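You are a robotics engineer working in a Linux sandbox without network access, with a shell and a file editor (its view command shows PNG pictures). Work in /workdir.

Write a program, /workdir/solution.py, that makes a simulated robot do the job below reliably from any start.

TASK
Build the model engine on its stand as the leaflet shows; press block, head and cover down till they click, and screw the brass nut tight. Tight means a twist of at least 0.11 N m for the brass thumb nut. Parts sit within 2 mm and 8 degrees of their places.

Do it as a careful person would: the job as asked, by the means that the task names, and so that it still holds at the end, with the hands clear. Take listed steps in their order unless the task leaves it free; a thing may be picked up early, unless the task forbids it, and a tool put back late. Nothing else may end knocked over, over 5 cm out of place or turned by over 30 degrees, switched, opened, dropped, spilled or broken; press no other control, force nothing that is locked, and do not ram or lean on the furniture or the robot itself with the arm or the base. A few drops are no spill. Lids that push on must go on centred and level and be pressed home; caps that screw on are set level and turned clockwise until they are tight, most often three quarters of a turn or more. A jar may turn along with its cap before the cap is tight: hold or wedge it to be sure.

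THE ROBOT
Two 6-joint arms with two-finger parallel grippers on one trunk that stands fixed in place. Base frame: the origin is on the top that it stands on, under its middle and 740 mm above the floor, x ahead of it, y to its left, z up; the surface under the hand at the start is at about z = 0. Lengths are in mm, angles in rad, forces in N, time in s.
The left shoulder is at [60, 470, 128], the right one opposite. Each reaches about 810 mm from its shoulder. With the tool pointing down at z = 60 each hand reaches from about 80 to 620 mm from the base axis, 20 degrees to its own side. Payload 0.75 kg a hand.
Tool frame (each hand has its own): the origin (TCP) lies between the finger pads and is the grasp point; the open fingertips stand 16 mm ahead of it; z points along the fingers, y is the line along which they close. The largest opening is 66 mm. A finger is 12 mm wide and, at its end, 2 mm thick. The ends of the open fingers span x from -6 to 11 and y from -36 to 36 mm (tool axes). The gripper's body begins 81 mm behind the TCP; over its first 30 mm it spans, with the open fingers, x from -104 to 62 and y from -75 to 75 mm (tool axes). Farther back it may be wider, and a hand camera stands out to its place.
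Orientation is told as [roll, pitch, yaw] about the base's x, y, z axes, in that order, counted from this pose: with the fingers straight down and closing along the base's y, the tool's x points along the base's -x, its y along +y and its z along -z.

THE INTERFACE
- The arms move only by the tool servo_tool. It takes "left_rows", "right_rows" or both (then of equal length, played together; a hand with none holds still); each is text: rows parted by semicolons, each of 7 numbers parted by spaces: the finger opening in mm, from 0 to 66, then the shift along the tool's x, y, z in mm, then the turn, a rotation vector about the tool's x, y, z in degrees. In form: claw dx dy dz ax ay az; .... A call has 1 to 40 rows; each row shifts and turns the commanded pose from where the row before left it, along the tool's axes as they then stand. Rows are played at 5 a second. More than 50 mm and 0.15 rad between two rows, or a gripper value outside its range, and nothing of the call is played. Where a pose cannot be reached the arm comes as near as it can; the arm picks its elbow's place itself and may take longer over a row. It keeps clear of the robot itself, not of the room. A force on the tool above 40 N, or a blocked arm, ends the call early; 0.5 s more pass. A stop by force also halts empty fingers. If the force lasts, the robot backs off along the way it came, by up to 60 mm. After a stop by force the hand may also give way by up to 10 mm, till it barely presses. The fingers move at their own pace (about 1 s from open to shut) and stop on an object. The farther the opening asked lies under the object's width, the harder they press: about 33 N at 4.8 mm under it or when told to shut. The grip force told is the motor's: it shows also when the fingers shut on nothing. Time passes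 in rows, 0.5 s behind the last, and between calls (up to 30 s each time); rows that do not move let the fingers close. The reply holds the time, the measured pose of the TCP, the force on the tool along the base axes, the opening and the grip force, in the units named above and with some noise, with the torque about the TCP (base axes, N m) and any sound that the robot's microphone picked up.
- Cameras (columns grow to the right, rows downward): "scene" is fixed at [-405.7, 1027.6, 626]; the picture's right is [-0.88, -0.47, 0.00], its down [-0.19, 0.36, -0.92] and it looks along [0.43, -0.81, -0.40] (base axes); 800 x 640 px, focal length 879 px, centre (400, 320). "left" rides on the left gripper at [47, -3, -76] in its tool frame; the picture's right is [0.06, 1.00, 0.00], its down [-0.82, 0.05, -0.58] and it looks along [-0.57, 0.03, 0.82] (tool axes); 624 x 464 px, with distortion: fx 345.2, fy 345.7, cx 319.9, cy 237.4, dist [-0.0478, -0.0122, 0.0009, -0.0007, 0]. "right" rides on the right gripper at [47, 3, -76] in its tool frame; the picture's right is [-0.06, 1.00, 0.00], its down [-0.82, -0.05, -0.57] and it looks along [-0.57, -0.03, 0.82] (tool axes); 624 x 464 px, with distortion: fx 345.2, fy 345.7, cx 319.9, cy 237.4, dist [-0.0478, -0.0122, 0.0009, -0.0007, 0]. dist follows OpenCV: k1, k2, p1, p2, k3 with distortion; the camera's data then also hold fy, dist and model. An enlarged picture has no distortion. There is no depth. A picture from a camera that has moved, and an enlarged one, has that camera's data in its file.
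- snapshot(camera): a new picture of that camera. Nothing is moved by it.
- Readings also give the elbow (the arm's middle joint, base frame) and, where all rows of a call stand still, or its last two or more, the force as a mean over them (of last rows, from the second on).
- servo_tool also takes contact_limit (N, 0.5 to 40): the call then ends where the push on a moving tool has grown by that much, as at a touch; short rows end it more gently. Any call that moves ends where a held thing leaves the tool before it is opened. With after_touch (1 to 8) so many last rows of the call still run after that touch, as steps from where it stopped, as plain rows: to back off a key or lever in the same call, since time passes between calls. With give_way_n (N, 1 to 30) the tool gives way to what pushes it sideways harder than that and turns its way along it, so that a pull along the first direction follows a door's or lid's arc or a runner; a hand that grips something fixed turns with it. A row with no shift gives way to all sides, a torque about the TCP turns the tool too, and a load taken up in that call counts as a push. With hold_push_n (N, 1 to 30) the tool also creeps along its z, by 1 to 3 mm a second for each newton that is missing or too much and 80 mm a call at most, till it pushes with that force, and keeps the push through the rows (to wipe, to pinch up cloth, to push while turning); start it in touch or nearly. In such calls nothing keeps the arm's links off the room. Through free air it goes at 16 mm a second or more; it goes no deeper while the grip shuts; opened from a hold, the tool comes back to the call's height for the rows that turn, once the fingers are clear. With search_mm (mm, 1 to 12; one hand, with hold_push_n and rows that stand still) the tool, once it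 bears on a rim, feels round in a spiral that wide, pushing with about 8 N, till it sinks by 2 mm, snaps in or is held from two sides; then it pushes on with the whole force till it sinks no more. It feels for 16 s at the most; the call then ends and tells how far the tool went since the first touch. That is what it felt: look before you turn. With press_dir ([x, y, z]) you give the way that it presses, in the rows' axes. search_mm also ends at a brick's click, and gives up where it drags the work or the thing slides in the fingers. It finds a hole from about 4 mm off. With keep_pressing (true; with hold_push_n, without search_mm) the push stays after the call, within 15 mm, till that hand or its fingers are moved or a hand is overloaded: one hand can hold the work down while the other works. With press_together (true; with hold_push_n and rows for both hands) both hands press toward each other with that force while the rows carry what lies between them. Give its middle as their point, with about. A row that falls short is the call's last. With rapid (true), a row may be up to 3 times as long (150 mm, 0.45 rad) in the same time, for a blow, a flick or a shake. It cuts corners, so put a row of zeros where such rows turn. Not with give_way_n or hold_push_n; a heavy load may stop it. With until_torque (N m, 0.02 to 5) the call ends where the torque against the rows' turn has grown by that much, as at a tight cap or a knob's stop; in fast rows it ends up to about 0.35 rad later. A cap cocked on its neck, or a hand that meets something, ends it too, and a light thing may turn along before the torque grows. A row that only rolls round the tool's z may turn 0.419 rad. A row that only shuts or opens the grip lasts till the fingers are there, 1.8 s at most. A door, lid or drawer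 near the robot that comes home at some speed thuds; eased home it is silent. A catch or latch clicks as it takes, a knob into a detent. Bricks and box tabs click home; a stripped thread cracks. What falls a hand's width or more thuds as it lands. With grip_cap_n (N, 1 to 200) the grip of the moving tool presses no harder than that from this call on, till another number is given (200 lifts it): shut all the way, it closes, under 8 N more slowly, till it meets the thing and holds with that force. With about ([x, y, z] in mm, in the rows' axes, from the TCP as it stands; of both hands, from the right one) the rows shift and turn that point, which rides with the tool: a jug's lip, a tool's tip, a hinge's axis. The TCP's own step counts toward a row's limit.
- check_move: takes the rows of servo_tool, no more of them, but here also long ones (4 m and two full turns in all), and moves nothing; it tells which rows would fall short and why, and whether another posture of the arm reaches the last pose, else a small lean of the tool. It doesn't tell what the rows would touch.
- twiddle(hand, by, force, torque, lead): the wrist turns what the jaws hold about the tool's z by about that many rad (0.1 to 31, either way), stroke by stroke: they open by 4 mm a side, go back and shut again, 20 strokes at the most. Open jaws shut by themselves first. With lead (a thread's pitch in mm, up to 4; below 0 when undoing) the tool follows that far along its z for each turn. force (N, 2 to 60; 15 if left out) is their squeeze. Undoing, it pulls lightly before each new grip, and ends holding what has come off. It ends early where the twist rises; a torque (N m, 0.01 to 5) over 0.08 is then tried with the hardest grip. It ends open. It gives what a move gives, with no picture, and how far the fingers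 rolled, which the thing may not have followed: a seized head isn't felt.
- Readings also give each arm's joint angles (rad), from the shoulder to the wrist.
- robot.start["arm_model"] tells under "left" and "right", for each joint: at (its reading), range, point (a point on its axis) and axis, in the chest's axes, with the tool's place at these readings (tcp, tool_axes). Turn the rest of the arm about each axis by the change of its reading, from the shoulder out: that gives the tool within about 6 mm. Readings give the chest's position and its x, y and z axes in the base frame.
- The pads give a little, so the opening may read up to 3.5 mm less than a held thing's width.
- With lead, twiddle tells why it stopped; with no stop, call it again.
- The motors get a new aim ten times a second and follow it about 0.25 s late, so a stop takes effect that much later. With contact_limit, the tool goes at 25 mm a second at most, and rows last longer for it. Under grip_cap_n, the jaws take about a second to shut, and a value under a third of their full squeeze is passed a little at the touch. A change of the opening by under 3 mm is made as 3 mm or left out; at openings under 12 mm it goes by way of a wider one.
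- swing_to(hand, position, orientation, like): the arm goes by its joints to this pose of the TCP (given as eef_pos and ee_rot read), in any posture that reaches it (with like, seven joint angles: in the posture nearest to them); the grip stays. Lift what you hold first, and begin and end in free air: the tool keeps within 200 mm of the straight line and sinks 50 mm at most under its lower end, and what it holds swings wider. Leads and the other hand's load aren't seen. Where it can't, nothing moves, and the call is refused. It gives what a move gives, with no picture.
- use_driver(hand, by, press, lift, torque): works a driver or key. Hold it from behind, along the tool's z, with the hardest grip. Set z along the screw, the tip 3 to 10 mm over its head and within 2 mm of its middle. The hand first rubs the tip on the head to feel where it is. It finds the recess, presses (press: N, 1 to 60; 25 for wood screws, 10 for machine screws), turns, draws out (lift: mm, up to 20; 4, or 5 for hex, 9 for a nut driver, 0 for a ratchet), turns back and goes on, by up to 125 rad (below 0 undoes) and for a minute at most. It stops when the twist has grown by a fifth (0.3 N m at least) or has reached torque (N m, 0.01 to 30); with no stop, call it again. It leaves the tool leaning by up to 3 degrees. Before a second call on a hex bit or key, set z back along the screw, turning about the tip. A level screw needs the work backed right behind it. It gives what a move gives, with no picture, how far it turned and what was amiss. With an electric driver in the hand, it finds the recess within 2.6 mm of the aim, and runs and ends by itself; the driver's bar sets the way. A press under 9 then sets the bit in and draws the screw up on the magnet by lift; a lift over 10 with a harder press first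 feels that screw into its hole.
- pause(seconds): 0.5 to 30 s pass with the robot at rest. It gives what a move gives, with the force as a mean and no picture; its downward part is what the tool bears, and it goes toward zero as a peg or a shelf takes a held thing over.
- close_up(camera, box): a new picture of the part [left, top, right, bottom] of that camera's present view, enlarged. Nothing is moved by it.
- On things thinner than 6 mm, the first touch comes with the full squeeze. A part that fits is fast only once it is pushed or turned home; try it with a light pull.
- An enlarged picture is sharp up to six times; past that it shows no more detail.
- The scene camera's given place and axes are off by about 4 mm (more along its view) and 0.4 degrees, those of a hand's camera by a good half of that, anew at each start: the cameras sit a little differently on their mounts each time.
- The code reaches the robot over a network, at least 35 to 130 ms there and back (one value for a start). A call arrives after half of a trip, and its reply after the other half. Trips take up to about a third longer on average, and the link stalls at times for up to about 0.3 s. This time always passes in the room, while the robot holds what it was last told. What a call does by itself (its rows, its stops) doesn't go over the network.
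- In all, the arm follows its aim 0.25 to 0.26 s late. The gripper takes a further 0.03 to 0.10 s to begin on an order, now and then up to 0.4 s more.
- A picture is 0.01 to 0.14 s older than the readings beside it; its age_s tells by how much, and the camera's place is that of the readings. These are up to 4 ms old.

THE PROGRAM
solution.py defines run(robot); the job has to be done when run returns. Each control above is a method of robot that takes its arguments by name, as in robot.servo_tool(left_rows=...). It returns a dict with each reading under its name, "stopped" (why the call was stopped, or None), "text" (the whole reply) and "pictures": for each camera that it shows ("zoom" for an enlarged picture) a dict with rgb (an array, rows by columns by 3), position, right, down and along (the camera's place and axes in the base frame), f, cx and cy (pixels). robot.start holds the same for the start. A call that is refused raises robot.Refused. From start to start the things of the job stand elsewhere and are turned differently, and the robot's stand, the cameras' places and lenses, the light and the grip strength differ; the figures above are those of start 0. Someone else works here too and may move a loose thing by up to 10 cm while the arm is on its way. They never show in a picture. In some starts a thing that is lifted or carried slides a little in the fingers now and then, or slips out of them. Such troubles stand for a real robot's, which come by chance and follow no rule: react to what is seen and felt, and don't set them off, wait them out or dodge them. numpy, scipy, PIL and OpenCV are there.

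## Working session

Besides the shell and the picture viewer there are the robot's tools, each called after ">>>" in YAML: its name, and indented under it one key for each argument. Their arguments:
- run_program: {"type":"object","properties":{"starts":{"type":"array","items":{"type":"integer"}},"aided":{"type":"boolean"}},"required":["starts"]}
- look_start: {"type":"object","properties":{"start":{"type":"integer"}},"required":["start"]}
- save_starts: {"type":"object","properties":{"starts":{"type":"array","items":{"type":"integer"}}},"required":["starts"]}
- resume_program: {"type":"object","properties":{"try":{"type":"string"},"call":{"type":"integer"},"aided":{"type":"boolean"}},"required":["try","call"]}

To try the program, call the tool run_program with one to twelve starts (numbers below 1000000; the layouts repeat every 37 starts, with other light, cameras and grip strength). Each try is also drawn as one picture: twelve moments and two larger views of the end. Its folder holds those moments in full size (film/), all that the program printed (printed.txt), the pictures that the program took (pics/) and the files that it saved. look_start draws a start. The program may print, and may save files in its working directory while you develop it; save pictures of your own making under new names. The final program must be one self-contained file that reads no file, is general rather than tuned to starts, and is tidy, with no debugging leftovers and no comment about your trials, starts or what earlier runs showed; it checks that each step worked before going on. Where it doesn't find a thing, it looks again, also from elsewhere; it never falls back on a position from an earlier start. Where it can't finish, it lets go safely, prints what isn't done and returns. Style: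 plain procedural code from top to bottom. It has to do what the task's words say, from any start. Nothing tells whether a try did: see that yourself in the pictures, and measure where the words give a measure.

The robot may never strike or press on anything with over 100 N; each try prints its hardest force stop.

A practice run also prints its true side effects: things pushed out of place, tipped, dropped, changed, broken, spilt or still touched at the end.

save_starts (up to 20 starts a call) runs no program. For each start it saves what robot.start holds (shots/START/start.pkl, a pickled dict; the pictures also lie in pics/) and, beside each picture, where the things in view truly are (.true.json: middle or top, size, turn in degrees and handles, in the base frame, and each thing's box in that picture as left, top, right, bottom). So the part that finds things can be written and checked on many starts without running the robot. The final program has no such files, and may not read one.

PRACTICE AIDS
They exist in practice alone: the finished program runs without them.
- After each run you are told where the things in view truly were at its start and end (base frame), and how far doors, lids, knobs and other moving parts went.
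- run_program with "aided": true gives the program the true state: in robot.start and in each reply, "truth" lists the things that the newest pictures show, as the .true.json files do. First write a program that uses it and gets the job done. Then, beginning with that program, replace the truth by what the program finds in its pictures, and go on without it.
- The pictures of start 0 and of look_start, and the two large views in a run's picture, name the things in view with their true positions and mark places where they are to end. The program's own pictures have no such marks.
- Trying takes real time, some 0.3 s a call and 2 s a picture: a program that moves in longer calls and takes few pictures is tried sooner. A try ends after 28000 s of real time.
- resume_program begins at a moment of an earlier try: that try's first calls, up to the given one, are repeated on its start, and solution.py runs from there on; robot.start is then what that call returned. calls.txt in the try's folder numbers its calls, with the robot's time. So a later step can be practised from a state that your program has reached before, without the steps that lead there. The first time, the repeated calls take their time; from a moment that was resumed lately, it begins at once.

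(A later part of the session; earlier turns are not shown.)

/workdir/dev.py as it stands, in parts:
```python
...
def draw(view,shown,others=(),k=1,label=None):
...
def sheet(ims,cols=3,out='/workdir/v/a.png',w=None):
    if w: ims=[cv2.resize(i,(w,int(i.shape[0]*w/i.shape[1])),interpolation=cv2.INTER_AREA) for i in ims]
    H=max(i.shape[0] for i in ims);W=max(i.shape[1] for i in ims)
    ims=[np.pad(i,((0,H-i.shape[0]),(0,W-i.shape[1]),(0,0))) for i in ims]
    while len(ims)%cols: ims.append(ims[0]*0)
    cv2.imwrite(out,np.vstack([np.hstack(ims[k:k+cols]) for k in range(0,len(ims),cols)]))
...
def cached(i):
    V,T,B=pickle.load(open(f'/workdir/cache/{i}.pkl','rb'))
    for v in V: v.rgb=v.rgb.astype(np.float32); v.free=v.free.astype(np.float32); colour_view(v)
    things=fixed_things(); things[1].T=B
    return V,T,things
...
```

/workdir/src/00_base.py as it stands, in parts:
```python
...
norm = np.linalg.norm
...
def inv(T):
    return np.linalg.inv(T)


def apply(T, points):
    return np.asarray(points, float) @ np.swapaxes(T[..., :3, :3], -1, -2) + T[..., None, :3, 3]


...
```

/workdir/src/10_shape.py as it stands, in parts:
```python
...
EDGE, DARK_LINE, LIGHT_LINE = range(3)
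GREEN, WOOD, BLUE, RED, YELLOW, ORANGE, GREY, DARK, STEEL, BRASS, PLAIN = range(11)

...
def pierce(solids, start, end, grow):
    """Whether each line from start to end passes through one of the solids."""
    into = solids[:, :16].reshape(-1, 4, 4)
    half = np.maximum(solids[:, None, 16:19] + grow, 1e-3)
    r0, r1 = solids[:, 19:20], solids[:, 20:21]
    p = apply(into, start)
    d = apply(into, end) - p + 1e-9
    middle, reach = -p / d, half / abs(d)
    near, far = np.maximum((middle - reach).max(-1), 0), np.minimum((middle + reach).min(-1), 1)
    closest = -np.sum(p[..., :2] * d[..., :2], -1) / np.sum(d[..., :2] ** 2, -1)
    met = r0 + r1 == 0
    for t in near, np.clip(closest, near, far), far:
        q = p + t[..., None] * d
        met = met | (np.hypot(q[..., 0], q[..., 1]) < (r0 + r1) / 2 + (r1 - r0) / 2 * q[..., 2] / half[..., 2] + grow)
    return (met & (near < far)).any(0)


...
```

```bash
cd /workdir && cat src/30_vision.py src/50_see.py
```

```text
# ---------------------------------------------------------------------------------------------------------------------
# Pictures, and fitting poses to their edges
# ---------------------------------------------------------------------------------------------------------------------

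def make_view(picture):
    axes = Rotation.from_matrix(np.array([picture["right"], picture["down"], picture["along"]]).T).as_matrix()
    rgb = np.asarray(picture["rgb"], np.float32)
    return Record(T=pose(axes, picture["position"]), rgb=rgb, free=np.ones(rgb.shape[:2], np.float32), mat=0 * rgb[..., 0],
                focal=np.array([picture["f"], picture.get("fy", picture["f"])]),
                centre=np.array([picture["cx"], picture["cy"]]) - 0.5, lens=np.array(picture.get("dist", np.zeros(5))))


def project(view, P):
    Q = (P - view.T[:3, 3]) @ view.T[:3, :3]
    depth = np.maximum(Q[..., 2], 1e-3)
    x, y = Q[..., 0] / depth, Q[..., 1] / depth
    if view.lens.any():
        k1, k2, p1, p2 = view.lens[:4]
        x, y = np.clip(x, -9, 9), np.clip(y, -9, 9)
        r2 = np.minimum(x * x + y * y, 2.2)
        gain = 1 + k1 * r2 + k2 * r2 * r2 + 2 * p1 * y + 2 * p2 * x
        x, y = x * gain + p2 * r2, y * gain + p1 * r2
    return np.stack([x, y], -1) * view.focal + view.centre


def sight(view, pixels):
    """The directions in which these pixels look."""
    flat = (np.reshape(pixels, (-1, 1, 2)) - view.centre) / view.focal
    flat = cv2.undistortPoints(flat, np.eye(3), view.lens)[:, 0]
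    return unit(np.c_[flat, np.ones(len(flat))]) @ view.T[:3, :3].T


def sample(image, pixels):
    grid = np.clip(pixels, -9, 9999).reshape(len(pixels), -1, 2).astype(np.float32) if pixels.size else None
    values = cv2.remap(image, grid, None, cv2.INTER_LINEAR) if pixels.size else np.zeros(0)
    return values.reshape(pixels.shape[:-1] + image.shape[2:])


def hidden(P, eye, things, grow=-0.2):
    """Which of the points the things hide from the eye."""
    way = unit(eye - P)
    covered = np.zeros(len(P), bool)
    for thing in things:
        form, T = SHAPES[thing.kind], thing.T
        near = ~covered & (norm(np.cross(point(T, form.middle) - P, way), axis=1) < form.radius + grow)
        if near.any():
            covered[near] = pierce(form.solids, apply(inv(T), P[near]), apply(inv(T), [eye]), grow)
    return covered


def marks_in(view, shown, others=()):
    """The marks of the shown things that this view can see: rows of point, direction and look."""
    eye, rows = view.T[:3, 3], []
    for thing in shown:
        form, T = SHAPES[thing.kind], thing.T
        marks = np.vstack([form.marks, contours(form.solids, point(inv(T), eye))])
        rows.append(np.c_[apply(T, marks[:, :3]), marks[:, 3:6] @ T[:3, :3].T, marks[:, 6]])
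    marks = np.vstack(rows)
    pixels = project(view, marks[:, :3])
    marks = marks[(sample(view.free, pixels) > 0.99) & ((marks[:, 6] != LIGHT_LINE) | (sample(view.mat, pixels) > 0.9))]
    marks = marks[abs(np.sum(unit(eye - marks[:, :3]) * marks[:, 3:6], 1)) < 0.96]
    return marks[~hidden(marks[:, :3], eye, shown) & ~hidden(marks[:, :3], eye, others)]


def edges_near(view, marks, pivot, doubt):
    """For each mark: its travel across itself for a motion, and the places and strengths of the edges beside it."""
    P, look = marks[:, :3], marks[:, 6:]
    at = project(view, P)
    slopes = np.stack([project(view, P + 0.05 * axis) - at for axis in np.eye(3)], 1) / 0.05
    along = unit(np.einsum("ni,nij->nj", marks[:, 3:6], slopes))
    across = along[:, ::-1] * [1, -1]
    scale = np.maximum(1, 0.17 * view.focal[0] / norm(P - view.T[:3, 3], axis=1))[:, None]
    rate = np.einsum("nij,nj->ni", slopes, across) / scale
    J = np.c_[rate, np.cross(P - pivot, rate)]
    reach = np.clip(2.5 * np.percentile(np.sqrt(np.sum(J @ doubt * J, 1)), 80), 3, 45)
    steps = np.arange(-int(reach) - 3, int(reach) + 3.1, 0.5)
    path = at[:, None] + (across * scale)[:, None] * steps[:, None]
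    sideways = along * scale * np.where(look == LIGHT_LINE, 1.8, 0.9)
    colours = sum(sample(view.rgb, path + k * sideways[:, None]) for k in range(-2, 3)) / 5
    slope = norm(gaussian_filter1d(colours, 1.4, axis=1, order=1), axis=-1) / 2.2
    bend = gaussian_filter1d(colours.mean(-1), 2.4, axis=1, order=2, truncate=6) * 4
    strength = np.where(look == EDGE, slope, np.where(look == DARK_LINE, bend / 2, -1.5 * bend * sample(view.mat, path)))
    clear = gaussian_filter1d(sample(view.free, path), 1.5, axis=1) > 0.95
    before, here, after = strength[:, 3:-5], strength[:, 4:-4], strength[:, 5:-3]
    peaks = np.where((here > before) & (here >= after) & (here > 0.3) & clear[:, 4:-4], here, 0)
    places = steps[4:-4] + np.clip(0.25 * (after - before) / np.maximum(2 * here - before - after, 1e-6), -1, 1)
    best = np.argsort(-peaks, axis=1)[:, :3 + int(reach / 6)]
    peaks = np.take_along_axis(peaks, best, 1)
    return J, np.take_along_axis(places, best, 1), peaks ** 2 / (1 + peaks ** 2)


def best_motion(J, places, strengths, so_far, doubt, starts):
    """The motion that lays most marks on edges, with its covariance and each mark's support."""
    stiffness = np.linalg.inv(doubt)
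    tries = np.random.default_rng(len(J)).normal(size=(starts, 6)) @ np.linalg.cholesky(doubt).T
    tries[0] = 0
    widest = np.clip(0.3 * np.sqrt(np.sum(J @ doubt * J, 1)).mean(), 1.2, 6) if starts > 1 else 1.2
    products = (J[:, :, None] * J[:, None]).reshape(-1, 36)
    for width in np.geomspace(widest, 0.6, 8):
        misses = places - (tries @ J.T)[..., None]
        pulls = strengths * np.exp(-0.5 * np.minimum((misses / width) ** 2, 60))
        nearest = pulls.argmax(-1)[..., None]
        support, miss = (np.take_along_axis(a, nearest, -1)[..., 0] for a in (pulls, misses))
        strain = (tries + so_far) @ stiffness
        keep = np.argsort(np.sum(strain * (tries + so_far), 1) * 0.3 - support.sum(1))[:(len(tries) + 1) // 2]
        weights = support[keep] / (0.6 * width + 0.15) ** 2
        firmness = (weights @ products).reshape(-1, 6, 6) + stiffness
        tries = tries[keep] + np.linalg.solve(firmness, ((weights * miss[keep]) @ J - strain[keep])[..., None])[..., 0]
    return tries[0], np.linalg.inv(firmness[0]), support[keep[0]]


def fit(observe, T, doubt, sense=1, starts=96):
    """Fits a pose to edges. observe(T) lists pairs of view and marks; sense is -1 where the camera is what moves."""
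    result = Record(T=T, doubt=doubt, support=0.0, share=0.0)
    for window, count in [(doubt, starts), (doubt / 6, starts // 8 + 1)] * (starts > 0) + [(doubt * 0, 1)]:
        now = result.T
        found = [edges_near(view, marks, now[:3, 3], window) for view, marks in observe(now) if len(marks)]
        if not found:
            break
        most = max(places.shape[1] for _, places, _ in found)
        J = np.vstack([sense * rates for rates, _, _ in found])
        places, strengths = (np.vstack([np.pad(f[k], ((0, 0), (0, most - f[k].shape[1]))) for f in found])
                             for k in (1, 2))
        motion, left, support = best_motion(J, places, strengths, offset(T, now), doubt, count)
        result = Record(T=nudge(now, motion), doubt=left, support=support.sum(), share=support.mean())
    return result


def fit_thing(kind, T, views, doubt, others=(), starts=96):
    return fit(lambda at: [(view, marks_in(view, [Record(kind=kind, T=at)], others)) for view in views],
               T, doubt, starts=starts)


# ---------------------------------------------------------------------------------------------------------------------
# Looking: colours, and finding the hand's true pose from the mat
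# ---------------------------------------------------------------------------------------------------------------------

MAT_COLOUR = np.array([66, 96, 78])
FINGER_EDGES = [((6.53, -0.47, 14.77), (-1.59, -0.43, 14.31)), ((8.5, 2.22, 14.94), (19.32, 17.37, -24.1)),
                ((-1.39, -0.25, 12.69), (-17.6, 3.78, -37.67))]


def mount_camera(arm):
    """Finds how the camera sits on the hand, from the open fingers in its picture."""
    view = arm.eye = make_view(arm.robot.snapshot(camera=arm.hand)["pictures"][arm.hand])
    told = inv(read_pose(arm.reply, arm.hand)) @ view.T
    marks = np.vstack([line(*(np.array(ends) + Y * 33) * (1, s, 1), step=2)[0][1] for ends in FINGER_EDGES for s in SIDES])
    view.T = fit(lambda T: [(moved(view, T), marks)], told, spread(1.6, 0.003), -1).T


def moved(record, T):
    return Record(**{**vars(record), "T": T})


def mask_fingers(view, width):
    """Clears view.free where the fingers show. The view is posed in the tool's frame."""
    free = np.ones(view.rgb.shape[:2], np.uint8)
    for s in SIDES:
        corners = np.vstack([finger_corners(width, back) for back in range(0, 81, 10)]) * (1, s, 1)
        outline = cv2.convexHull(project(view, corners).astype(np.int32))
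        cv2.fillConvexPoly(free, outline, 0)
        cv2.polylines(free, [outline], True, 0, int(view.focal[0] / 60))
    view.free = free.astype(np.float32)
    return view


def hues(rgb):
    """Each pixel's log ratios of red and of blue to green, and its brightness."""
    logs = np.log(rgb + 2)
    return logs[..., 0] - logs[..., 1], logs[..., 2] - logs[..., 1], rgb.max(-1)


def colour_view(view):
    """Tells each pixel's paint, and where the bare mat shows."""
    red, blue, light = hues(cv2.GaussianBlur(view.rgb, (0, 0), 0.7))
    rules = [(GREEN, (abs(red + 0.37) < 0.16) & (abs(blue + 0.2) < 0.14)),
             (WOOD, (abs(red - 0.17) < 0.09) & (abs(blue + 0.34) < 0.14) & (light > 80))]
    view.paints = np.select([where for _, where in rules], [paint for paint, _ in rules], PLAIN).astype(np.uint8)
    brush = np.ones((3 + 2 * int(view.focal[0] / 300),) * 2)
    view.mat = cv2.erode(cv2.morphologyEx(np.float32(view.paints == GREEN), cv2.MORPH_CLOSE, brush), np.ones((3, 3)))


def picture(arm, target=None, radius=None):
    """A view from the hand's camera, enlarged round the target if one is given, with the colours evened out."""
    T = tool_pose(arm) @ arm.eye.T
    if target is None:
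        view = make_view(arm.robot.snapshot(camera=arm.hand)["pictures"][arm.hand])
    else:
        size = np.array(arm.eye.rgb.shape[1::-1])
        half = size * np.clip(radius * arm.eye.focal[0] / norm(target - T[:3, 3]) / size[1], 0.1, 0.48)
        middle = np.clip(project(moved(arm.eye, T), target), half, size - half)
        corners = [int(number) for number in (*middle - half, *middle + half)]
        view = make_view(arm.robot.close_up(camera=arm.hand, box=corners)["pictures"]["zoom"])
    view = moved(mask_fingers(moved(view, arm.eye.T), arm.width), T)
    red, blue, light = hues(view.rgb)
    green = (abs(red + 0.38) < 0.16) & (abs(blue + 0.22) < 0.2) & (light > 40) & (view.free > 0)
    if target is None and green.mean() > 0.05:
        arm.gain = MAT_COLOUR / np.median(view.rgb[green], axis=0)
    view.rgb = view.rgb * np.float32(arm.gain)
    colour_view(view)
    return view


def outline_fit(view, doubt):
    """A first, rough pose of the camera, at which the green pixels lie on the mat and the wooden ones off it."""
    green, wood = (cv2.morphologyEx((view.paints == paint) * view.free, cv2.MORPH_OPEN, np.ones((3, 3)))
                   for paint in (GREEN, WOOD))
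    if green.mean() < 0.02:
        return view.T, doubt
    cv2.fillConvexPoly(wood, cv2.convexHull(cv2.findNonZero(green)), 0)
    pixels = DICE.permutation(cv2.findNonZero(green + wood)[:, 0])[:15000]
    sides = (green - wood)[pixels[:, 1], pixels[:, 0]]
    rays, root = sight(view, pixels) @ view.T[:3, :3], np.linalg.cholesky(doubt)

    def outside(motion):
        T = nudge(view.T, root @ motion)
        ways = rays @ T[:3, :3].T
        return (abs(T[:2, 3] + ways[:, :2] * T[2, 3] / np.maximum(-ways[:, 2:], 0.05)) - MAT).max(1)

    motion = np.zeros(6)
    for scale in 30, 4:
        motion = least_squares(lambda m: np.r_[np.arctan(np.maximum(sides * outside(m) + 1, 0) / scale), 2 * m], motion,
                               ftol=1e-4, max_nfev=40).x
    rim = abs(outside(motion)) < 5
    J = np.array([outside(motion + 1e-5 * way) - outside(motion) for way in np.eye(6)])[:, rim] / 1e-5
    return nudge(view.T, root @ motion), root @ inv(np.eye(6) + J @ J.T / max(rim.sum(), 1) / 0.7 ** 2) @ root.T


def locate(arm, *views):
    """Finds the tool's true pose from the mat and the engine in the views, and learns the arm's errors from it."""
    kept = np.ones(len(arm.error))
    kept[DRIFT] = 0.96 * np.exp(-norm(arm.q - arm.last_seen) / 1.5)
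    arm.error, arm.last_seen = arm.error * kept, arm.q
    arm.doubt = arm.doubt * np.outer(kept, kept) + ERROR_DOUBT * (1 - kept ** 2)
    here = tool_pose(arm)
    H = offset(here, tool_pose(arm, error=arm.error + 1e-5 * np.eye(len(kept)))).T / 1e-5
    doubt = H @ arm.doubt @ H.T
    fixed = [thing for thing in arm.things if thing.landmark]
    loose = others(arm.things, *fixed)

    def observe(T):
        return [(moved(view, T), marks_in(moved(view, T), fixed, loose)) for view in views]

    T = here @ arm.eye.T
    lever = np.eye(6)
    lever[:3, 3:] = np.cross(T[:3, 3] - here[:3, 3], np.eye(3))
    H, doubt = lever @ H, lever @ doubt @ lever.T
    lost = np.trace(doubt[3:, 3:]) > 0.012 ** 2
    start, window = outline_fit(moved(views[0], T), doubt) if lost else (T, doubt)
    for widening, starts in (1, 160 if lost else 24), (6, 200):
        found = fit(observe, start, widening * window, -1, starts)
        surprise = offset(T, found.T)
        good = found.support > 30 and found.share > 0.47 and surprise @ inv(doubt) @ surprise < 60
        if good:
            break
    if good and lost:
        cells = [shift(*MAT / (16, 7.5) * cell, 0) @ found.T for cell in itertools.product((-1, 0, 1), repeat=2)]
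        second, found = sorted((fit(observe, cell, doubt / 100, -1, 0) for cell in cells), key=lambda one: one.support)[-2:]
        good = found.support > second.support + 12
    dbg('locate', arm.hand, good, '%.2f %d' % (found.share, found.support), lost, offset(here, found.T @ inv(arm.eye.T)) * MR, '%.1f' % np.sqrt(surprise @ inv(doubt) @ surprise), widening)
    if good:
        gain = arm.doubt @ H.T @ inv(doubt)
        for _ in range(4):
            arm.error = arm.error + gain @ offset(tool_pose(arm) @ arm.eye.T, found.T)
        arm.doubt = arm.doubt - gain @ (doubt - found.doubt) @ gain.T + ERROR_DOUBT * (surprise[3:] @ surprise[3:])
    for view in views:
        view.T = tool_pose(arm) @ arm.eye.T
    if arm.held:
        arm.held.T = tool_pose(arm) @ arm.hold
    return good


def leaning(heading, tilt):
    """The tool's orientation, fingers down but for the tilt and closing level."""
    return rot(np.multiply.outer(heading, Z)) @ rot(np.multiply.outer(tilt, Y)) @ DOWN


def outlooks(arm, targets, reach, lowest):
    """Postures, drawn at random, from which the camera sees a target from that far."""
    R = leaning(DICE.uniform(-np.pi, np.pi, len(targets)), DICE.uniform(-0.5, 1.0, len(targets)))
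    T = pose(R, targets - R @ (arm.eye.T[:3, 3] + reach * np.array([-0.33, 0, 0.94])))
    q = posture(arm, T)
    q = q[(leeway(arm, q) > 0.05) & (T[:, 2, 3] > lowest)]
    return q[clearance(arm, q) > 25]


def rows_to(arm, q):
    return np.maximum(strides(forward(arm, np.stack([arm.q + 0 * q, q])))[0], abs(q - arm.q).max(-1) / 0.13)


def survey(arms, spots, count, reach):
    """Takes so many views, each from where it adds most to what the others show of the spots."""
    views, seen = [], []
    for arm in np.repeat(arms, count // len(arms)):
        q = outlooks(arm, spots[DICE.integers(len(spots), size=1500)], reach, 0.7 * reach)[:400]
        if not len(q):
            continue
        eyes = tool_pose(arm, q) @ arm.eye.T
        rays = spots - eyes[:, None, :3, 3]
        blank = moved(mask_fingers(arm.eye, arm.claw), np.eye(4))
        worth = sample(blank.free, project(blank, apply(inv(eyes), spots))) * np.minimum(reach / norm(rays, axis=-1), 1) ** 2
        for shown, ways in seen:
            worth *= 1 - shown * (0.6 + 0.4 * np.exp(-(angle(unit(rays), ways) / 0.3) ** 2))
        travel(arm, q[np.argmax(worth.sum(1) / (40 + rows_to(arm, q)))])
        view = picture(arm)
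        if locate(arm, view):
            views.append(view)
            rays = spots - view.T[:3, 3]
            shown = sample(view.free, project(view, spots)) * ~hidden(spots, view.T[:3, 3], arm.things)
            seen.append((shown * np.minimum(1.1 * reach / norm(rays, axis=1), 1) ** 2, unit(rays)))
    return views
```

```bash
cd /workdir && cat src/40_arm.py; cat x_log.py x_survey.py dev.py mkcache.py build.sh
```

```text
# ---------------------------------------------------------------------------------------------------------------------
# The arms: where the motors say the tool is, where it truly is, and what it may touch
# ---------------------------------------------------------------------------------------------------------------------

JOINTS = [0, 1, 3, 4, 5, 6]
ROUGH_BASE = pose(rot(Z * np.pi / 2), (0, -290, TABLE))

# What parts the true pose from the told one: the shoulder's pose, the tool's offset, the joints' zeros and their sag,
# and a small drift that holds only near the present posture.
SHOULDER, TOOL, ZEROS, SAG, DRIFT = slice(0, 6), slice(6, 12), slice(12, 16), slice(16, 20), slice(20, 26)
ERROR_DOUBT = np.diag(np.repeat([50, 70, 4, 0.01, 0.07, 4, 0.05, 0.025, 0.01, 0.6, 0.0025],
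                                [1, 1, 1, 2, 1, 3, 3, 4, 4, 3, 3]) ** 2)


def read_pose(reply, hand):
    return pose(Rotation.from_euler("xyz", reply[hand + "_ee_rot"]).as_matrix() @ DOWN, reply[hand + "_eef_pos"])


def make_arm(robot, hand, things):
    model = robot.start["arm_model"][hand]
    _, shoulder, _, elbow, _, wrist, _ = np.array(model["point"], float)
    upper = elbow - shoulder
    low, high = np.array(model["range"])[JOINTS].T
    arm = Record(robot=robot, hand=hand, things=things, held=None, claw=66.0, gain=np.ones(3),
                 shoulder=shoulder + robot.start["chest position"], upper=norm(upper), fore=norm(wrist - elbow),
                 tool=norm(model["tcp"] - wrist), crook=np.arctan2(upper @ np.cross(model["axis"][1], Z), upper[2]) - model["at"][1],
                 low=np.maximum(low + 0.08, [-2.3, -0.4, 0.45, -2.3, 0.25, -9]),
                 high=np.minimum(high - 0.08, [2.3, 9, 2.8, 2.3, 9, 9]),
                 lead=np.array([[-2, -15, -8, -3, -2.5, -3], [2, 10, 4, 3, 3, 2]]) / 1000,
                 error=np.zeros(len(ERROR_DOUBT)), doubt=ERROR_DOUBT.copy())
    take_readings(arm, robot.start)
    arm.aim = arm.last_seen = arm.q
    return arm


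def take_readings(arm, reply):
    arm.reply, arm.width = reply, reply[arm.hand + "_width"]
    arm.q = backward(arm, shift(*-arm.shoulder) @ read_pose(reply, arm.hand))


def elbow_pose(arm, q):
    upper = rot(Z * q[..., :1]) @ rot(Y * (q[..., 1:2] + arm.crook))
    return pose(upper @ rot(Y * (q[..., 2:3] - arm.crook)), upper[..., 2] * arm.upper)


def forward(arm, q):
    """The told pose of the tool at these joint angles, counted from the shoulder."""
    wrist = rot(Z * q[..., 3:4]) @ rot(Y * q[..., 4:5]) @ rot(Z * q[..., 5:6])
    return elbow_pose(arm, q) @ pose(wrist, Z * arm.fore + wrist[..., 2] * arm.tool)


def backward(arm, T):
    wrist = T[..., :3, 3] - T[..., :3, 2] * arm.tool
    x, y, z = np.moveaxis(wrist, -1, 0)
    bend = np.arccos(np.clip((x * x + y * y + z * z - arm.upper ** 2 - arm.fore ** 2) / (2 * arm.upper * arm.fore), -1, 1))
    lean = np.arctan2(np.hypot(x, y), z) - np.arctan2(arm.fore * np.sin(bend), arm.upper + arm.fore * np.cos(bend))
    q = np.stack([np.arctan2(y, x), lean - arm.crook, bend + arm.crook], -1)
    W = inv(elbow_pose(arm, q)) @ T
    return np.concatenate([q, np.stack([np.arctan2(W[..., 1, 2], W[..., 0, 2]), angle(W[..., :3, 2], Z),
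                                        np.arctan2(W[..., 2, 1], -W[..., 2, 0])], -1)], -1)


def bending(arm, q, error):
    """How far the joints stand from their readings; the sag grows with the tool's lever about each."""
    levers = forward(arm, q[..., None, :] + 1e-3 * np.eye(6)[1:5])[..., 2, 3] - forward(arm, q)[..., 2, 3, None]
    return (error[..., ZEROS] + error[..., SAG] * levers / 0.3) @ np.eye(6)[1:5]


def mounts(arm, error):
    return nudge(ROUGH_BASE @ shift(*arm.shoulder), error[..., SHOULDER]), nudge(np.eye(4), error[..., TOOL])


def tool_pose(arm, q=None, error=None):
    """Where the tool truly is."""
    q, error = arm.q if q is None else q, arm.error if error is None else error
    shoulder, tool = mounts(arm, error)
    return nudge(shoulder @ forward(arm, q + bending(arm, q, error)) @ tool, error[..., DRIFT])


def posture(arm, T):
    """The joint readings at which the tool truly has this pose."""
    shoulder, tool = mounts(arm, arm.error)
    q = backward(arm, inv(shoulder) @ nudge(T, -arm.error[DRIFT]) @ inv(tool))
    return q - bending(arm, q - bending(arm, q, arm.error), arm.error)


def leeway(arm, q):
    """How far the joints are from their limits; negative where the posture is out of reach."""
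    return np.minimum(q - arm.low, arm.high - q).min(-1)


def finger_corners(width, back):
    """The corners of one finger's cross-section, so far back from its tip."""
    return np.array([(2.5 + s * (4.4 + 0.3 * back), width / 2 + y, 15.3 - back)
                     for s in SIDES for y in (0.085 * back - 0.4, min(2.2 + 0.4 * back, 27))])


def hand_balls(width):
    """The gripper as rows of centre and radius."""
    balls = [(0, y, -88, 26) for y in range(-57, 58, 19)] + [(0, 0, z, 42) for z in (-125, -160, -200)]
    balls += [(53, 0, -85, 17), (30, 0, -92, 24), (-48, 0, -108, 30), (-90, -14, -118, 26), (-90, 14, -118, 26)]
    for back in 1.2, 3.5, 6, 9, 13, 18, 24, 31, 40, 50, 62, 76:
        low, _, _, high = finger_corners(width, back)
        radius = (high[1] - low[1]) / 2
        balls += [(x, s * (low[1] + radius), low[2], 1.1 * radius)
                  for s in SIDES for x in np.linspace(low[0] + 0.8 * radius, high[0] - 0.8 * radius, 3)]
    return np.array(balls, float)


def gaps(centres, radii, things, far=30.0):
    """For each thing and each set of balls, the least gap between them."""
    result = np.full((len(things), len(centres)), far)
    for row, thing in zip(result, things):
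        form, local = SHAPES[thing.kind], apply(inv(thing.T), centres)
        sets, balls = np.nonzero((abs(local - form.middle) - form.half).max(-1) < radii + far)
        if len(sets):
            np.minimum.at(row, sets, distance(form.solids, local[sets, balls]) - radii[balls])
    return result


def others(things, *but):
    return [thing for thing in things if not any(thing is one for one in but)]


def hand_gaps(arm, postures, width, things):
    balls = hand_balls(width)
    forearm = apply(mounts(arm, arm.error)[0] @ elbow_pose(arm, postures), Z * [[120], [180], [240]])
    centres = np.concatenate([apply(tool_pose(arm, postures), balls[:, :3]), forearm], 1)
    return gaps(centres, np.r_[balls[:, 3], 45, 45, 45], things)


def clearance(arm, postures):
    """The room round the hand, as it is open and with what it holds, at each posture."""
    things = others(arm.things, arm.held)
    room = hand_gaps(arm, postures, max(arm.width, arm.claw), things).min(0)
    if arm.held:
        skin = apply(tool_pose(arm, postures) @ arm.hold, SHAPES[arm.held.kind].skin[:400, :3])
        room = np.minimum(room, gaps(skin, np.full(skin.shape[1], 2.0), things).min(0))
    return room


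# ---------------------------------------------------------------------------------------------------------------------
# Moving
# ---------------------------------------------------------------------------------------------------------------------

class Setback(Exception):
    """A step did not go as meant."""


def strides(poses):
    """The rows needed between each pose and the next."""
    motions = offset(poses[:-1], poses[1:])
    return np.maximum(norm(motions[..., :3], axis=-1) / 42, norm(motions[..., 3:], axis=-1) / 0.13)


def paced(arm, corners, pace, ease=1):
    """Postures along straight lines between the corners, pace rows apart, slower at the ends if eased."""
    dense = np.vstack([np.linspace(a, b, 13) for a, b in zip(corners, corners[1:])])
    along = np.r_[0, np.cumsum(strides(forward(arm, dense)) + 1e-9)]
    count = int(along[-1] / pace) + ease
    speeds = np.minimum(np.minimum(np.arange(1, count + 1), np.arange(count, 0, -1)), ease)
    stops = np.r_[0, np.cumsum(speeds)] * along[-1] / speeds.sum()
    return np.stack([np.interp(stops, along, joint) for joint in dense.T], 1)


def play(arm, aims, **options):
    """Sends the commanded pose through these postures. Tells whether it got through without a stop."""
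    poses = forward(arm, np.array(aims))
    steps = offset(np.eye(4), inv(poses[:-1]) @ poses[1:]) * np.repeat([1, 180 / np.pi], 3)
    rows = [" ".join(f"{number:.4f}" for number in (arm.claw, *step)) for step in steps]
    for first in range(0, len(rows), 40):
        take_readings(arm, arm.robot.servo_tool(**{arm.hand + "_rows": "; ".join(rows[first:first + 40])}, **options))
        if arm.reply["stopped"]:
            break
    arm.aim = arm.q if arm.reply["stopped"] else aims[-1]
    if arm.held:
        arm.held.T = tool_pose(arm) @ arm.hold
    return not arm.reply["stopped"]


def follow(arm, corners, pace=1.0, free=True, **options):
    """Takes the joints through the corners. Friction holds each joint back, so its aim leads it; the lead is learnt."""
    aims, at, way = [arm.aim], arm.q, np.zeros(6)
    for q in corners:
        moves = abs(q - at) > 0.001
        lead = np.where(q > at, arm.lead[1], arm.lead[0])
        aims += [np.where(moves, end + lead, aims[-1]) for end in (at, q)]
        way = np.where(moves, q - at + way * (way * (q - at) > 0), way)
        at = np.where(moves, q, at)
    through = play(arm, paced(arm, aims, pace, 3 if pace > 0.25 else 2), **options)
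    if free and not through:
        raise Setback(f"the {arm.hand} arm was stopped: {arm.reply['stopped']}")
    if free and pace < 0.3:
        arm.lead += 0.35 * (np.outer(SIDES, way) > 0.015) * np.clip(arm.aim - arm.q - arm.lead, -0.01, 0.01)
    return through


def slide(arm, goal, pace=0.4, **options):
    """Moves the tool in a straight line."""
    here = tool_pose(arm)
    count = 1 + int(5 * strides(np.array([here, goal]))[0])
    corners = posture(arm, nudge(here, np.linspace(0, offset(here, goal), count + 1)[1:]))
    if leeway(arm, corners).min() < min(-0.07, leeway(arm, arm.q)):
        raise Setback(f"the {arm.hand} arm does not reach that far")
    return follow(arm, corners, pace, **options)


def travel(arm, goal):
    """Goes to a posture by the quickest of many ways that keeps clear of everything."""
    if (tool_pose(arm, goal)[0, 3] - tool_pose(arm.other)[0, 3]) * np.sign(arm.shoulder[1]) > -380:
        park(arm.other)
    shares = np.sort(DICE.uniform(-0.4, 1.4, (150, 2, 1)).clip(0, 1), 1)
    lifts = DICE.uniform(0, 1, (150, 2, 3)) @ [[0, -0.7, 0, 0, 0.3, 0], [0, 0, -0.6, 0, 0.3, 0], [0, -0.3, 0.3, 0, 0, 0]]
    vias = arm.q + (goal - arm.q) * shares + lifts * np.linspace(0, 1.1, 150)[:, None, None]
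    ways = np.array([[arm.q, *pair, goal] for pair in vias.clip(arm.low, arm.high)])
    ends = np.minimum(clearance(arm, np.array([arm.q, goal])) - 2, 20)
    best = (-4, None)
    for way in ways[np.argsort(strides(forward(arm, ways.swapaxes(0, 1))).sum(0))]:
        path = paced(arm, way, 0.4)
        gone = 2.5 * np.arange(len(path))
        spare = (clearance(arm, path) - np.minimum(np.minimum(ends[0] + gone, ends[1] + gone[::-1]), 24)).min()
        best = max(best, (spare, way), key=lambda pair: pair[0])
        if spare >= 0:
            break
    if best[1] is None:
        raise Setback(f"there is no clear way for the {arm.hand} arm")
    follow(arm, best[1][1:], 0.8 if arm.held else 1.0)


def park(arm):
    """Takes the arm out of the other's way."""
    goal = np.array([-0.35 * np.sign(arm.shoulder[1]), -0.3, 1.75, 0, 1.55, arm.q[5]])
    if abs(goal - arm.q).max() > 0.1:
        travel(arm, goal)


def settle(arm, goal, spots, within=0.45):
    """Trims the pose till the spots (tool frame) are where the goal puts them, moving as few joints as will do."""
    spots = np.vstack([spots, np.mean(spots, 0) + 20 * np.eye(3), np.mean(spots, 0) - 20 * np.eye(3)])
    weights = np.array([1, 1, 0.5]) / np.sqrt(len(spots))
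    for _ in range(7):
        misses = (apply(tool_pose(arm, arm.q + 1e-4 * np.eye(7, 6, -1)), spots) - apply(goal, spots)) * weights
        miss, J = misses[0].ravel(), (misses[1:] - misses[0]).reshape(6, -1).T / 1e-4
        if norm(miss) < within:
            break
        choices = np.array(list(itertools.product((0, 1), repeat=6))[1:])
        changes = -np.linalg.pinv(J * choices[:, None]) @ miss
        scatter = choices * np.where(abs(changes) > 0.002, 0.0012, 0.003) * norm(J, axis=0)
        change = changes[np.argmin(norm(miss + changes @ J.T, axis=1) ** 2 + norm(scatter, axis=1) ** 2)]
        follow(arm, [arm.q + change], 0.2)
        within *= 1.12


def set_claw(arm, width):
    arm.claw = float(np.clip(width, 0, 66))
    play(arm, [arm.aim] * 3)


import pickle, time
np.set_printoptions(precision=2,suppress=True,linewidth=200,legacy='1.25')
MR=np.repeat([1,1000],3); LOG=Record(n=0,t=0,file=None,robot=None)
def dbg(*a):
    if LOG.file is None: LOG.file=open('dbg.txt','w')
    print('[%d %.0f]'%(LOG.n,LOG.t),*a,file=LOG.file,flush=True)
class Logged:
    def __init__(s,robot): s.r=robot; s.start=robot.start; s.Refused=robot.Refused; s.f=open('log.pkl','wb'); s.truth=[]; s.note('start',{},robot.start); LOG.robot=s
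    def note(s,name,k,r):
        r=dict(r); LOG.t=r.get('t',LOG.t); s.truth=r.get('truth',s.truth)
        if r.get('pictures'): r['pictures']={c:{**p,'rgb':cv2.imencode('.png',p['rgb'],[cv2.IMWRITE_PNG_COMPRESSION,1])[1]} for c,p in r['pictures'].items()}
        pickle.dump((name,k,r),s.f); s.f.flush()
    def __getattr__(s,name):
        def f(**k):
            r=getattr(s.r,name)(**k); LOG.n+=1; s.note(name,k,r); return r
        return f
def run(robot):
    robot=Logged(robot)
    things=[Record(kind='room',T=np.eye(4),landmark=False),Record(kind='robot',T=ROUGH_BASE,landmark=False),Record(kind='leaflet',T=shift(0,175,TABLE)@turn(-.38*X),landmark=False),
      Record(kind='mat',T=np.eye(4),landmark=True),Record(kind='stand',T=SUMP,landmark=True)]
    arms=[make_arm(robot,h,things) for h in('left','right')]
    for a in arms: mount_camera(a)
    arms[0].other,arms[1].other=arms[::-1]
    spots=np.array([(x,y,5) for x in range(-450,451,36) for y in range(-270,251,36)],float)
    spots=spots[~hidden(spots,np.array([0,-60,500.]),things)]
    inner=spots[(abs(spots[:,:2])<MAT+30).all(1)]
    views=survey(arms,inner,4,400)
    things[1].T=pose(ROUGH_BASE[:3,:3],np.mean([mounts(a,a.error)[0][:3,3] for a in arms],0)-[0,60,128])
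    survey(arms,np.r_[spots,inner+[18,18,0]],10,340)
import pickle,sys,json,time,re,glob,os
for f in sorted(glob.glob('/workdir/src/*.py')): exec(compile(open(f).read(),f,'exec'))
np.set_printoptions(precision=2,suppress=True,linewidth=200)
def draw(view,shown,others=(),k=1,label=None):
    im=np.clip(view.rgb,0,255).astype(np.uint8)[:,:,::-1].copy()
    if k!=1: im=cv2.resize(im,None,fx=k,fy=k,interpolation=cv2.INTER_CUBIC)
    if len(shown):
      m=marks_in(view,shown,others)
      for a,b,l in zip(project(view,m[:,:3]),project(view,m[:,:3]+m[:,3:6]),m[:,6]):
        d=unit(b-a)*1.5;a=(a+.5)*k-.5
        cv2.line(im,tuple(((a-d)*16).astype(int).tolist()),tuple(((a+d)*16).astype(int).tolist()),[(255,0,255),(255,255,0),(0,0,255)][int(l)],1,cv2.LINE_AA,4)
    if label: cv2.putText(im,label,(3,14),0,.5,(0,0,0),3);cv2.putText(im,label,(3,14),0,.5,(255,255,255),1)
    return im
def sheet(ims,cols=3,out='/workdir/v/a.png',w=None):
    if w: ims=[cv2.resize(i,(w,int(i.shape[0]*w/i.shape[1])),interpolation=cv2.INTER_AREA) for i in ims]
    H=max(i.shape[0] for i in ims);W=max(i.shape[1] for i in ims)
    ims=[np.pad(i,((0,H-i.shape[0]),(0,W-i.shape[1]),(0,0))) for i in ims]
    while len(ims)%cols: ims.append(ims[0]*0)
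    cv2.imwrite(out,np.vstack([np.hstack(ims[k:k+cols]) for k in range(0,len(ims),cols)]))
def load(path):
    d=pickle.load(open(path,'rb'))
    for v in d['views']:
        v.rgb=cv2.imdecode(v.rgb,-1).astype(np.float32); v.free=v.free.astype(np.float32); colour_view(v)
    return d
MR=np.repeat([1,1000],3); QUIET=[False]; DBG=[]
def dbg(*a):
    DBG.append(a)
    if not QUIET[0]: print(*a)
def read_log(path):
    f=open(path+'/log.pkl','rb')
    while True:
        try: name,k,r=pickle.load(f)
        except EOFError: return
        for p in (r.get('pictures') or {}).values(): p['rgb']=cv2.imdecode(p['rgb'],-1)
        yield name,k,r
def fixed_things(): return [Record(kind='room',T=np.eye(4),landmark=False),Record(kind='robot',T=ROUGH_BASE,landmark=False),Record(kind='leaflet',T=shift(0,175,TABLE)@turn(-.38*X),landmark=False),
      Record(kind='mat',T=np.eye(4),landmark=True),Record(kind='stand',T=SUMP,landmark=True)]
def replay(path):
    log=read_log(path); rb=Record(start=next(log)[2]); rb.snapshot=lambda camera:rb.pic
    things=fixed_things(); A={h:make_arm(rb,h,things) for h in('left','right')}; views=[]; truth={}
    for name,k,r in log:
        for t in r.get('truth',[]):
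            if not any(n==t['name'] and norm(np.subtract(c,t['centre']))<4 for n,c in truth): truth[(t['name'],tuple(t['centre']))]=t
        if name=='servo_tool':
            for a in A.values(): take_readings(a,r)
        if name=='snapshot':
            rb.pic=r; a=A[k['camera']]
            if not hasattr(a,'eye'): mount_camera(a); continue
            v=picture(a)
            if locate(a,v): views.append(v)
    return list(A.values()),things,views,list(truth.values())
def cached(i):
    V,T,B=pickle.load(open(f'/workdir/cache/{i}.pkl','rb'))
    for v in V: v.rgb=v.rgb.astype(np.float32); v.free=v.free.astype(np.float32); colour_view(v)
    things=fixed_things(); things[1].T=B
    return V,T,things
def layouts(): return sorted(int(os.path.basename(f)[:-4]) for f in glob.glob('/workdir/cache/[0-9]*.pkl'))
def crop(v,c,rad,shown=(),size=120,label=None):
    k=size/2/(rad*v.focal[0]/norm(c-v.T[:3,3]));p=project(v,c);M=np.array([[k,0,size/2-k*p[0]],[0,k,size/2-k*p[1]]])
    w=lambda a:cv2.warpAffine(a,M,(size,size),flags=cv2.INTER_LINEAR)
    return draw(Record(T=v.T,rgb=w(v.rgb),free=w(v.free),mat=w(v.mat),lens=v.lens,focal=v.focal*k,centre=v.centre*k+M[:,2]),shown,label=label)
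def seeing(V,c,things=()): return sorted([v for v in V if sample(v.free,project(v,c[None]+np.r_[np.eye(3),-np.eye(3)]*10)).min()>.9 and not hidden(c[None],v.T[:3,3],things)[0]],key=lambda v:norm(v.T[:3,3]-c))
exec(open('dev.py').read())
QUIET[0]=True
NAME={'crankshaft':'crank','piston':'piston','camshaft':'cam','spark plug boot':'boot','air cleaner':'cleaner','cylinder block':'block','cylinder head':'head','cam cover':'cover','brass thumb nut':'nut','engine leaflet':'leaflet'}
for p in sys.argv[1:]:
    A,things,V,tr=replay(p); i=int(p.split('start')[1])%37
    base=np.mean([mounts(a,a.error)[0][:3,3] for a in A],0)-[0,60,128]
    bx=round((-base[1]-20)/50)*50+20;by=round((base[0]-5)/50)*50+5
    B=pose(ROUGH_BASE[:3,:3],(by,-bx,-10))
    T=[Record(kind=NAME[t['name']],c=point(B,t['centre']),yaw=t['yaw']+90,tilt=t['tilt']) for t in tr if t['name'] in NAME]
    for v in V: v.rgb=v.rgb.astype(np.float16); v.free=v.free>0; del v.mat,v.paints
    pickle.dump((V,T,pose(ROUGH_BASE[:3,:3],base)),open(f'cache/{i}.pkl','wb')); print(i,len(V),len(T),base-B[:3,3],end=' | ')
#!/bin/bash
# build.sh [extra files]: solution.py = src + extras
cd /workdir; cat src/*.py "$@" > solution.py; python -c "import ast;ast.parse(open('solution.py').read())"
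```

```bash
cd /workdir; cat > t1.py <<'E'
exec(open('dev.py').read())
V,T,things=cached(0)
sheet([draw(v,[]) for v in V[2:14]],4,w=480)
for t in T: print(t.kind,t.c,round(t.yaw),t.tilt)
E
python t1.py
```

```text
crank [-218.  -35.   24.] 0 0
piston [-285. -154.    4.] 192 96
piston [-237. -108.   26.] 0 0
piston [-223. -156.   13.] 62 0
piston [-151. -143.   12.] 78 90
cam [ 318. -125.    6.] 270 0
cam [214. -12.  15.] 0 0
boot [266.  68.  13.] 263 0
boot [205. -74.  13.] 99 0
boot [ 262. -187.    3.] -25 180
cleaner [324. 107.   6.] 27 23
block [-195.   85.   27.] 11 90
head [-40.  91.  29.] 0 0
cover [149.  77.  14.] 150 0
nut [308.  42.   7.] 209 0
leaflet [ -8. 272. 123.] 1 0
boot [ 130. -147.   13.] 135 0
```

View /workdir/v/a.png

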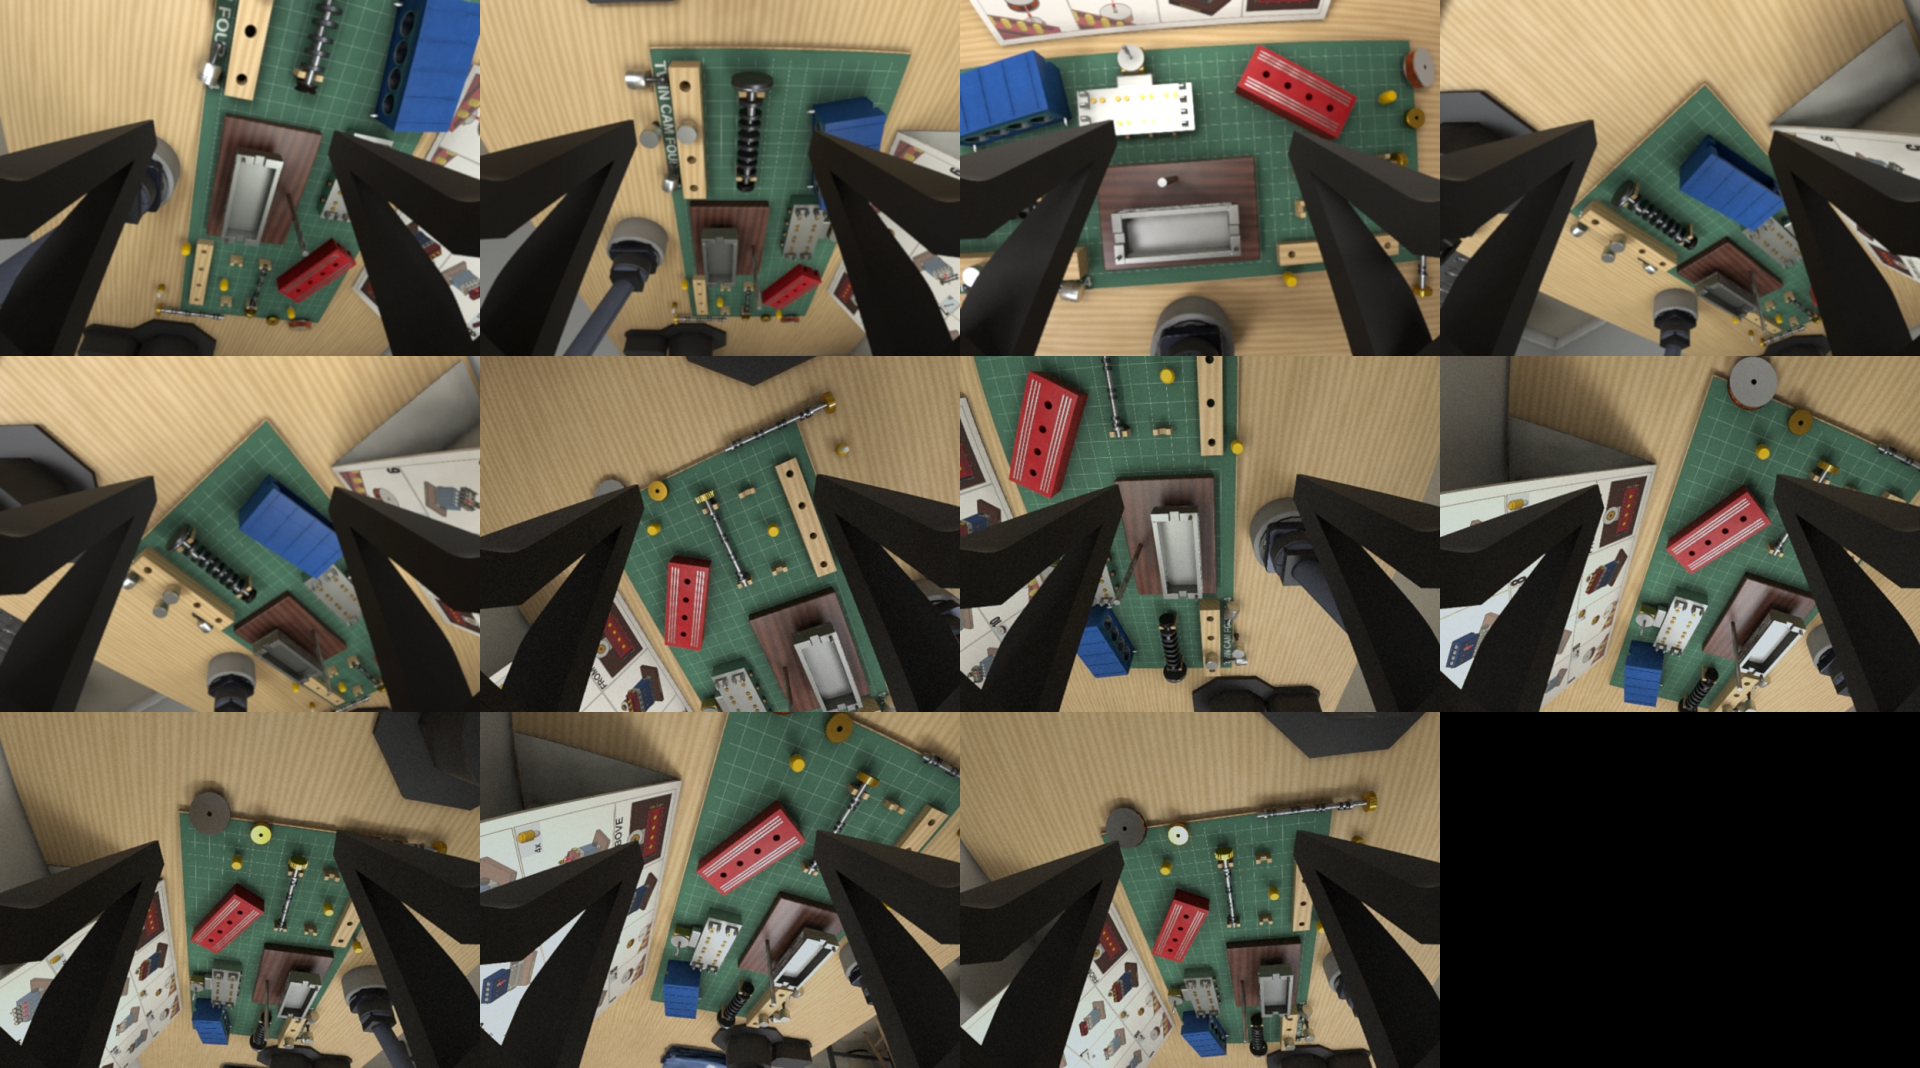

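```bash
cd /workdir && python - <<'E'
import re
s=open('src/10_shape.py').read()
s=s.replace("GREEN, WOOD, BLUE, RED, YELLOW, ORANGE, GREY, DARK, STEEL, BRASS, PLAIN = range(11)","PLAIN, GREEN, WOOD, BROWN, BLUE, RED, ORANGE, YELLOW, BRASS, GREY, DARK, STEEL = range(12)")
s=s.replace('''"""Whether each line from start to end passes through one of the solids."""''','''"""For each solid, which of the lines from start to end pass through it."""''')
s=s.replace("    return (met & (near < far)).any(0)","    return met & (near < far)")
open('src/10_shape.py','w').write(s)
s=open('src/30_vision.py').read()
s=s.replace("""            covered[near] = pierce(form.solids, apply(inv(T), P[near]), apply(inv(T), [eye]), grow)
""","""            start, end = apply(inv(T), P[near]), apply(inv(T), [eye])
            middle = start.mean(0, keepdims=True)
            close = pierce(form.solids, middle, end, norm(start - middle, axis=1).max() + grow)[:, 0]
            covered[near] = pierce(form.solids[close], start, end, grow).any(0)
""")
open('src/30_vision.py','w').write(s)
s=open('src/50_see.py').read()
a=s.index("    rules = [(GREEN"); b=s.index("    view.paints = np.select")
s=s[:a]+'''    pale = (abs(red - 0.01) < 0.13) & (abs(blue + 0.03) < 0.13)
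    rules = [(PLAIN, view.free < 1),
             (BLUE, (blue > 0.12) & (red < -0.1) & (light > 25)),
             (RED, (red > 0.8) & (blue > -0.3) & (light > 25)),
             (DARK, (light < 25) | (pale & (light < 65))),
             (GREY, pale),
             (GREEN, (abs(red + 0.37) < 0.16) & (abs(blue + 0.2) < 0.14)),
             (WOOD, (abs(red - 0.17) < 0.09) & (abs(blue + 0.34) < 0.14) & (light > 80)),
             (ORANGE, (red > 0.45) & (blue < -0.3)),
             (YELLOW, (blue < -1.2 - 4 * np.maximum(red - 0.2, 0))),
             (BRASS, (blue < -0.56) & (red > -0.05)),
             (BROWN, (red > 0.14) & (light > 35))]
'''+s[b:]
open('src/50_see.py','w').write(s)
E
cat >> dev.py <<'E'
PAL=np.array([(255,0,255),(0,130,0),(130,170,200),(40,60,110),(255,0,0),(0,0,255),(0,120,255),(0,255,255),(0,150,150),(255,255,255),(0,0,0)],np.uint8)
E
cat > t1.py <<'E'
exec(open('dev.py').read())
ims=[]
for i,k in (0,3),(5,9),(7,2),(11,8),(28,5),(34,11):
    V,T,things=cached(i); v=V[k]
    ims+=[draw(v,[])[:330],PAL[v.paints][:330]]
sheet(ims,4,w=500)
E
python t1.py
```

```text
(no output)
```

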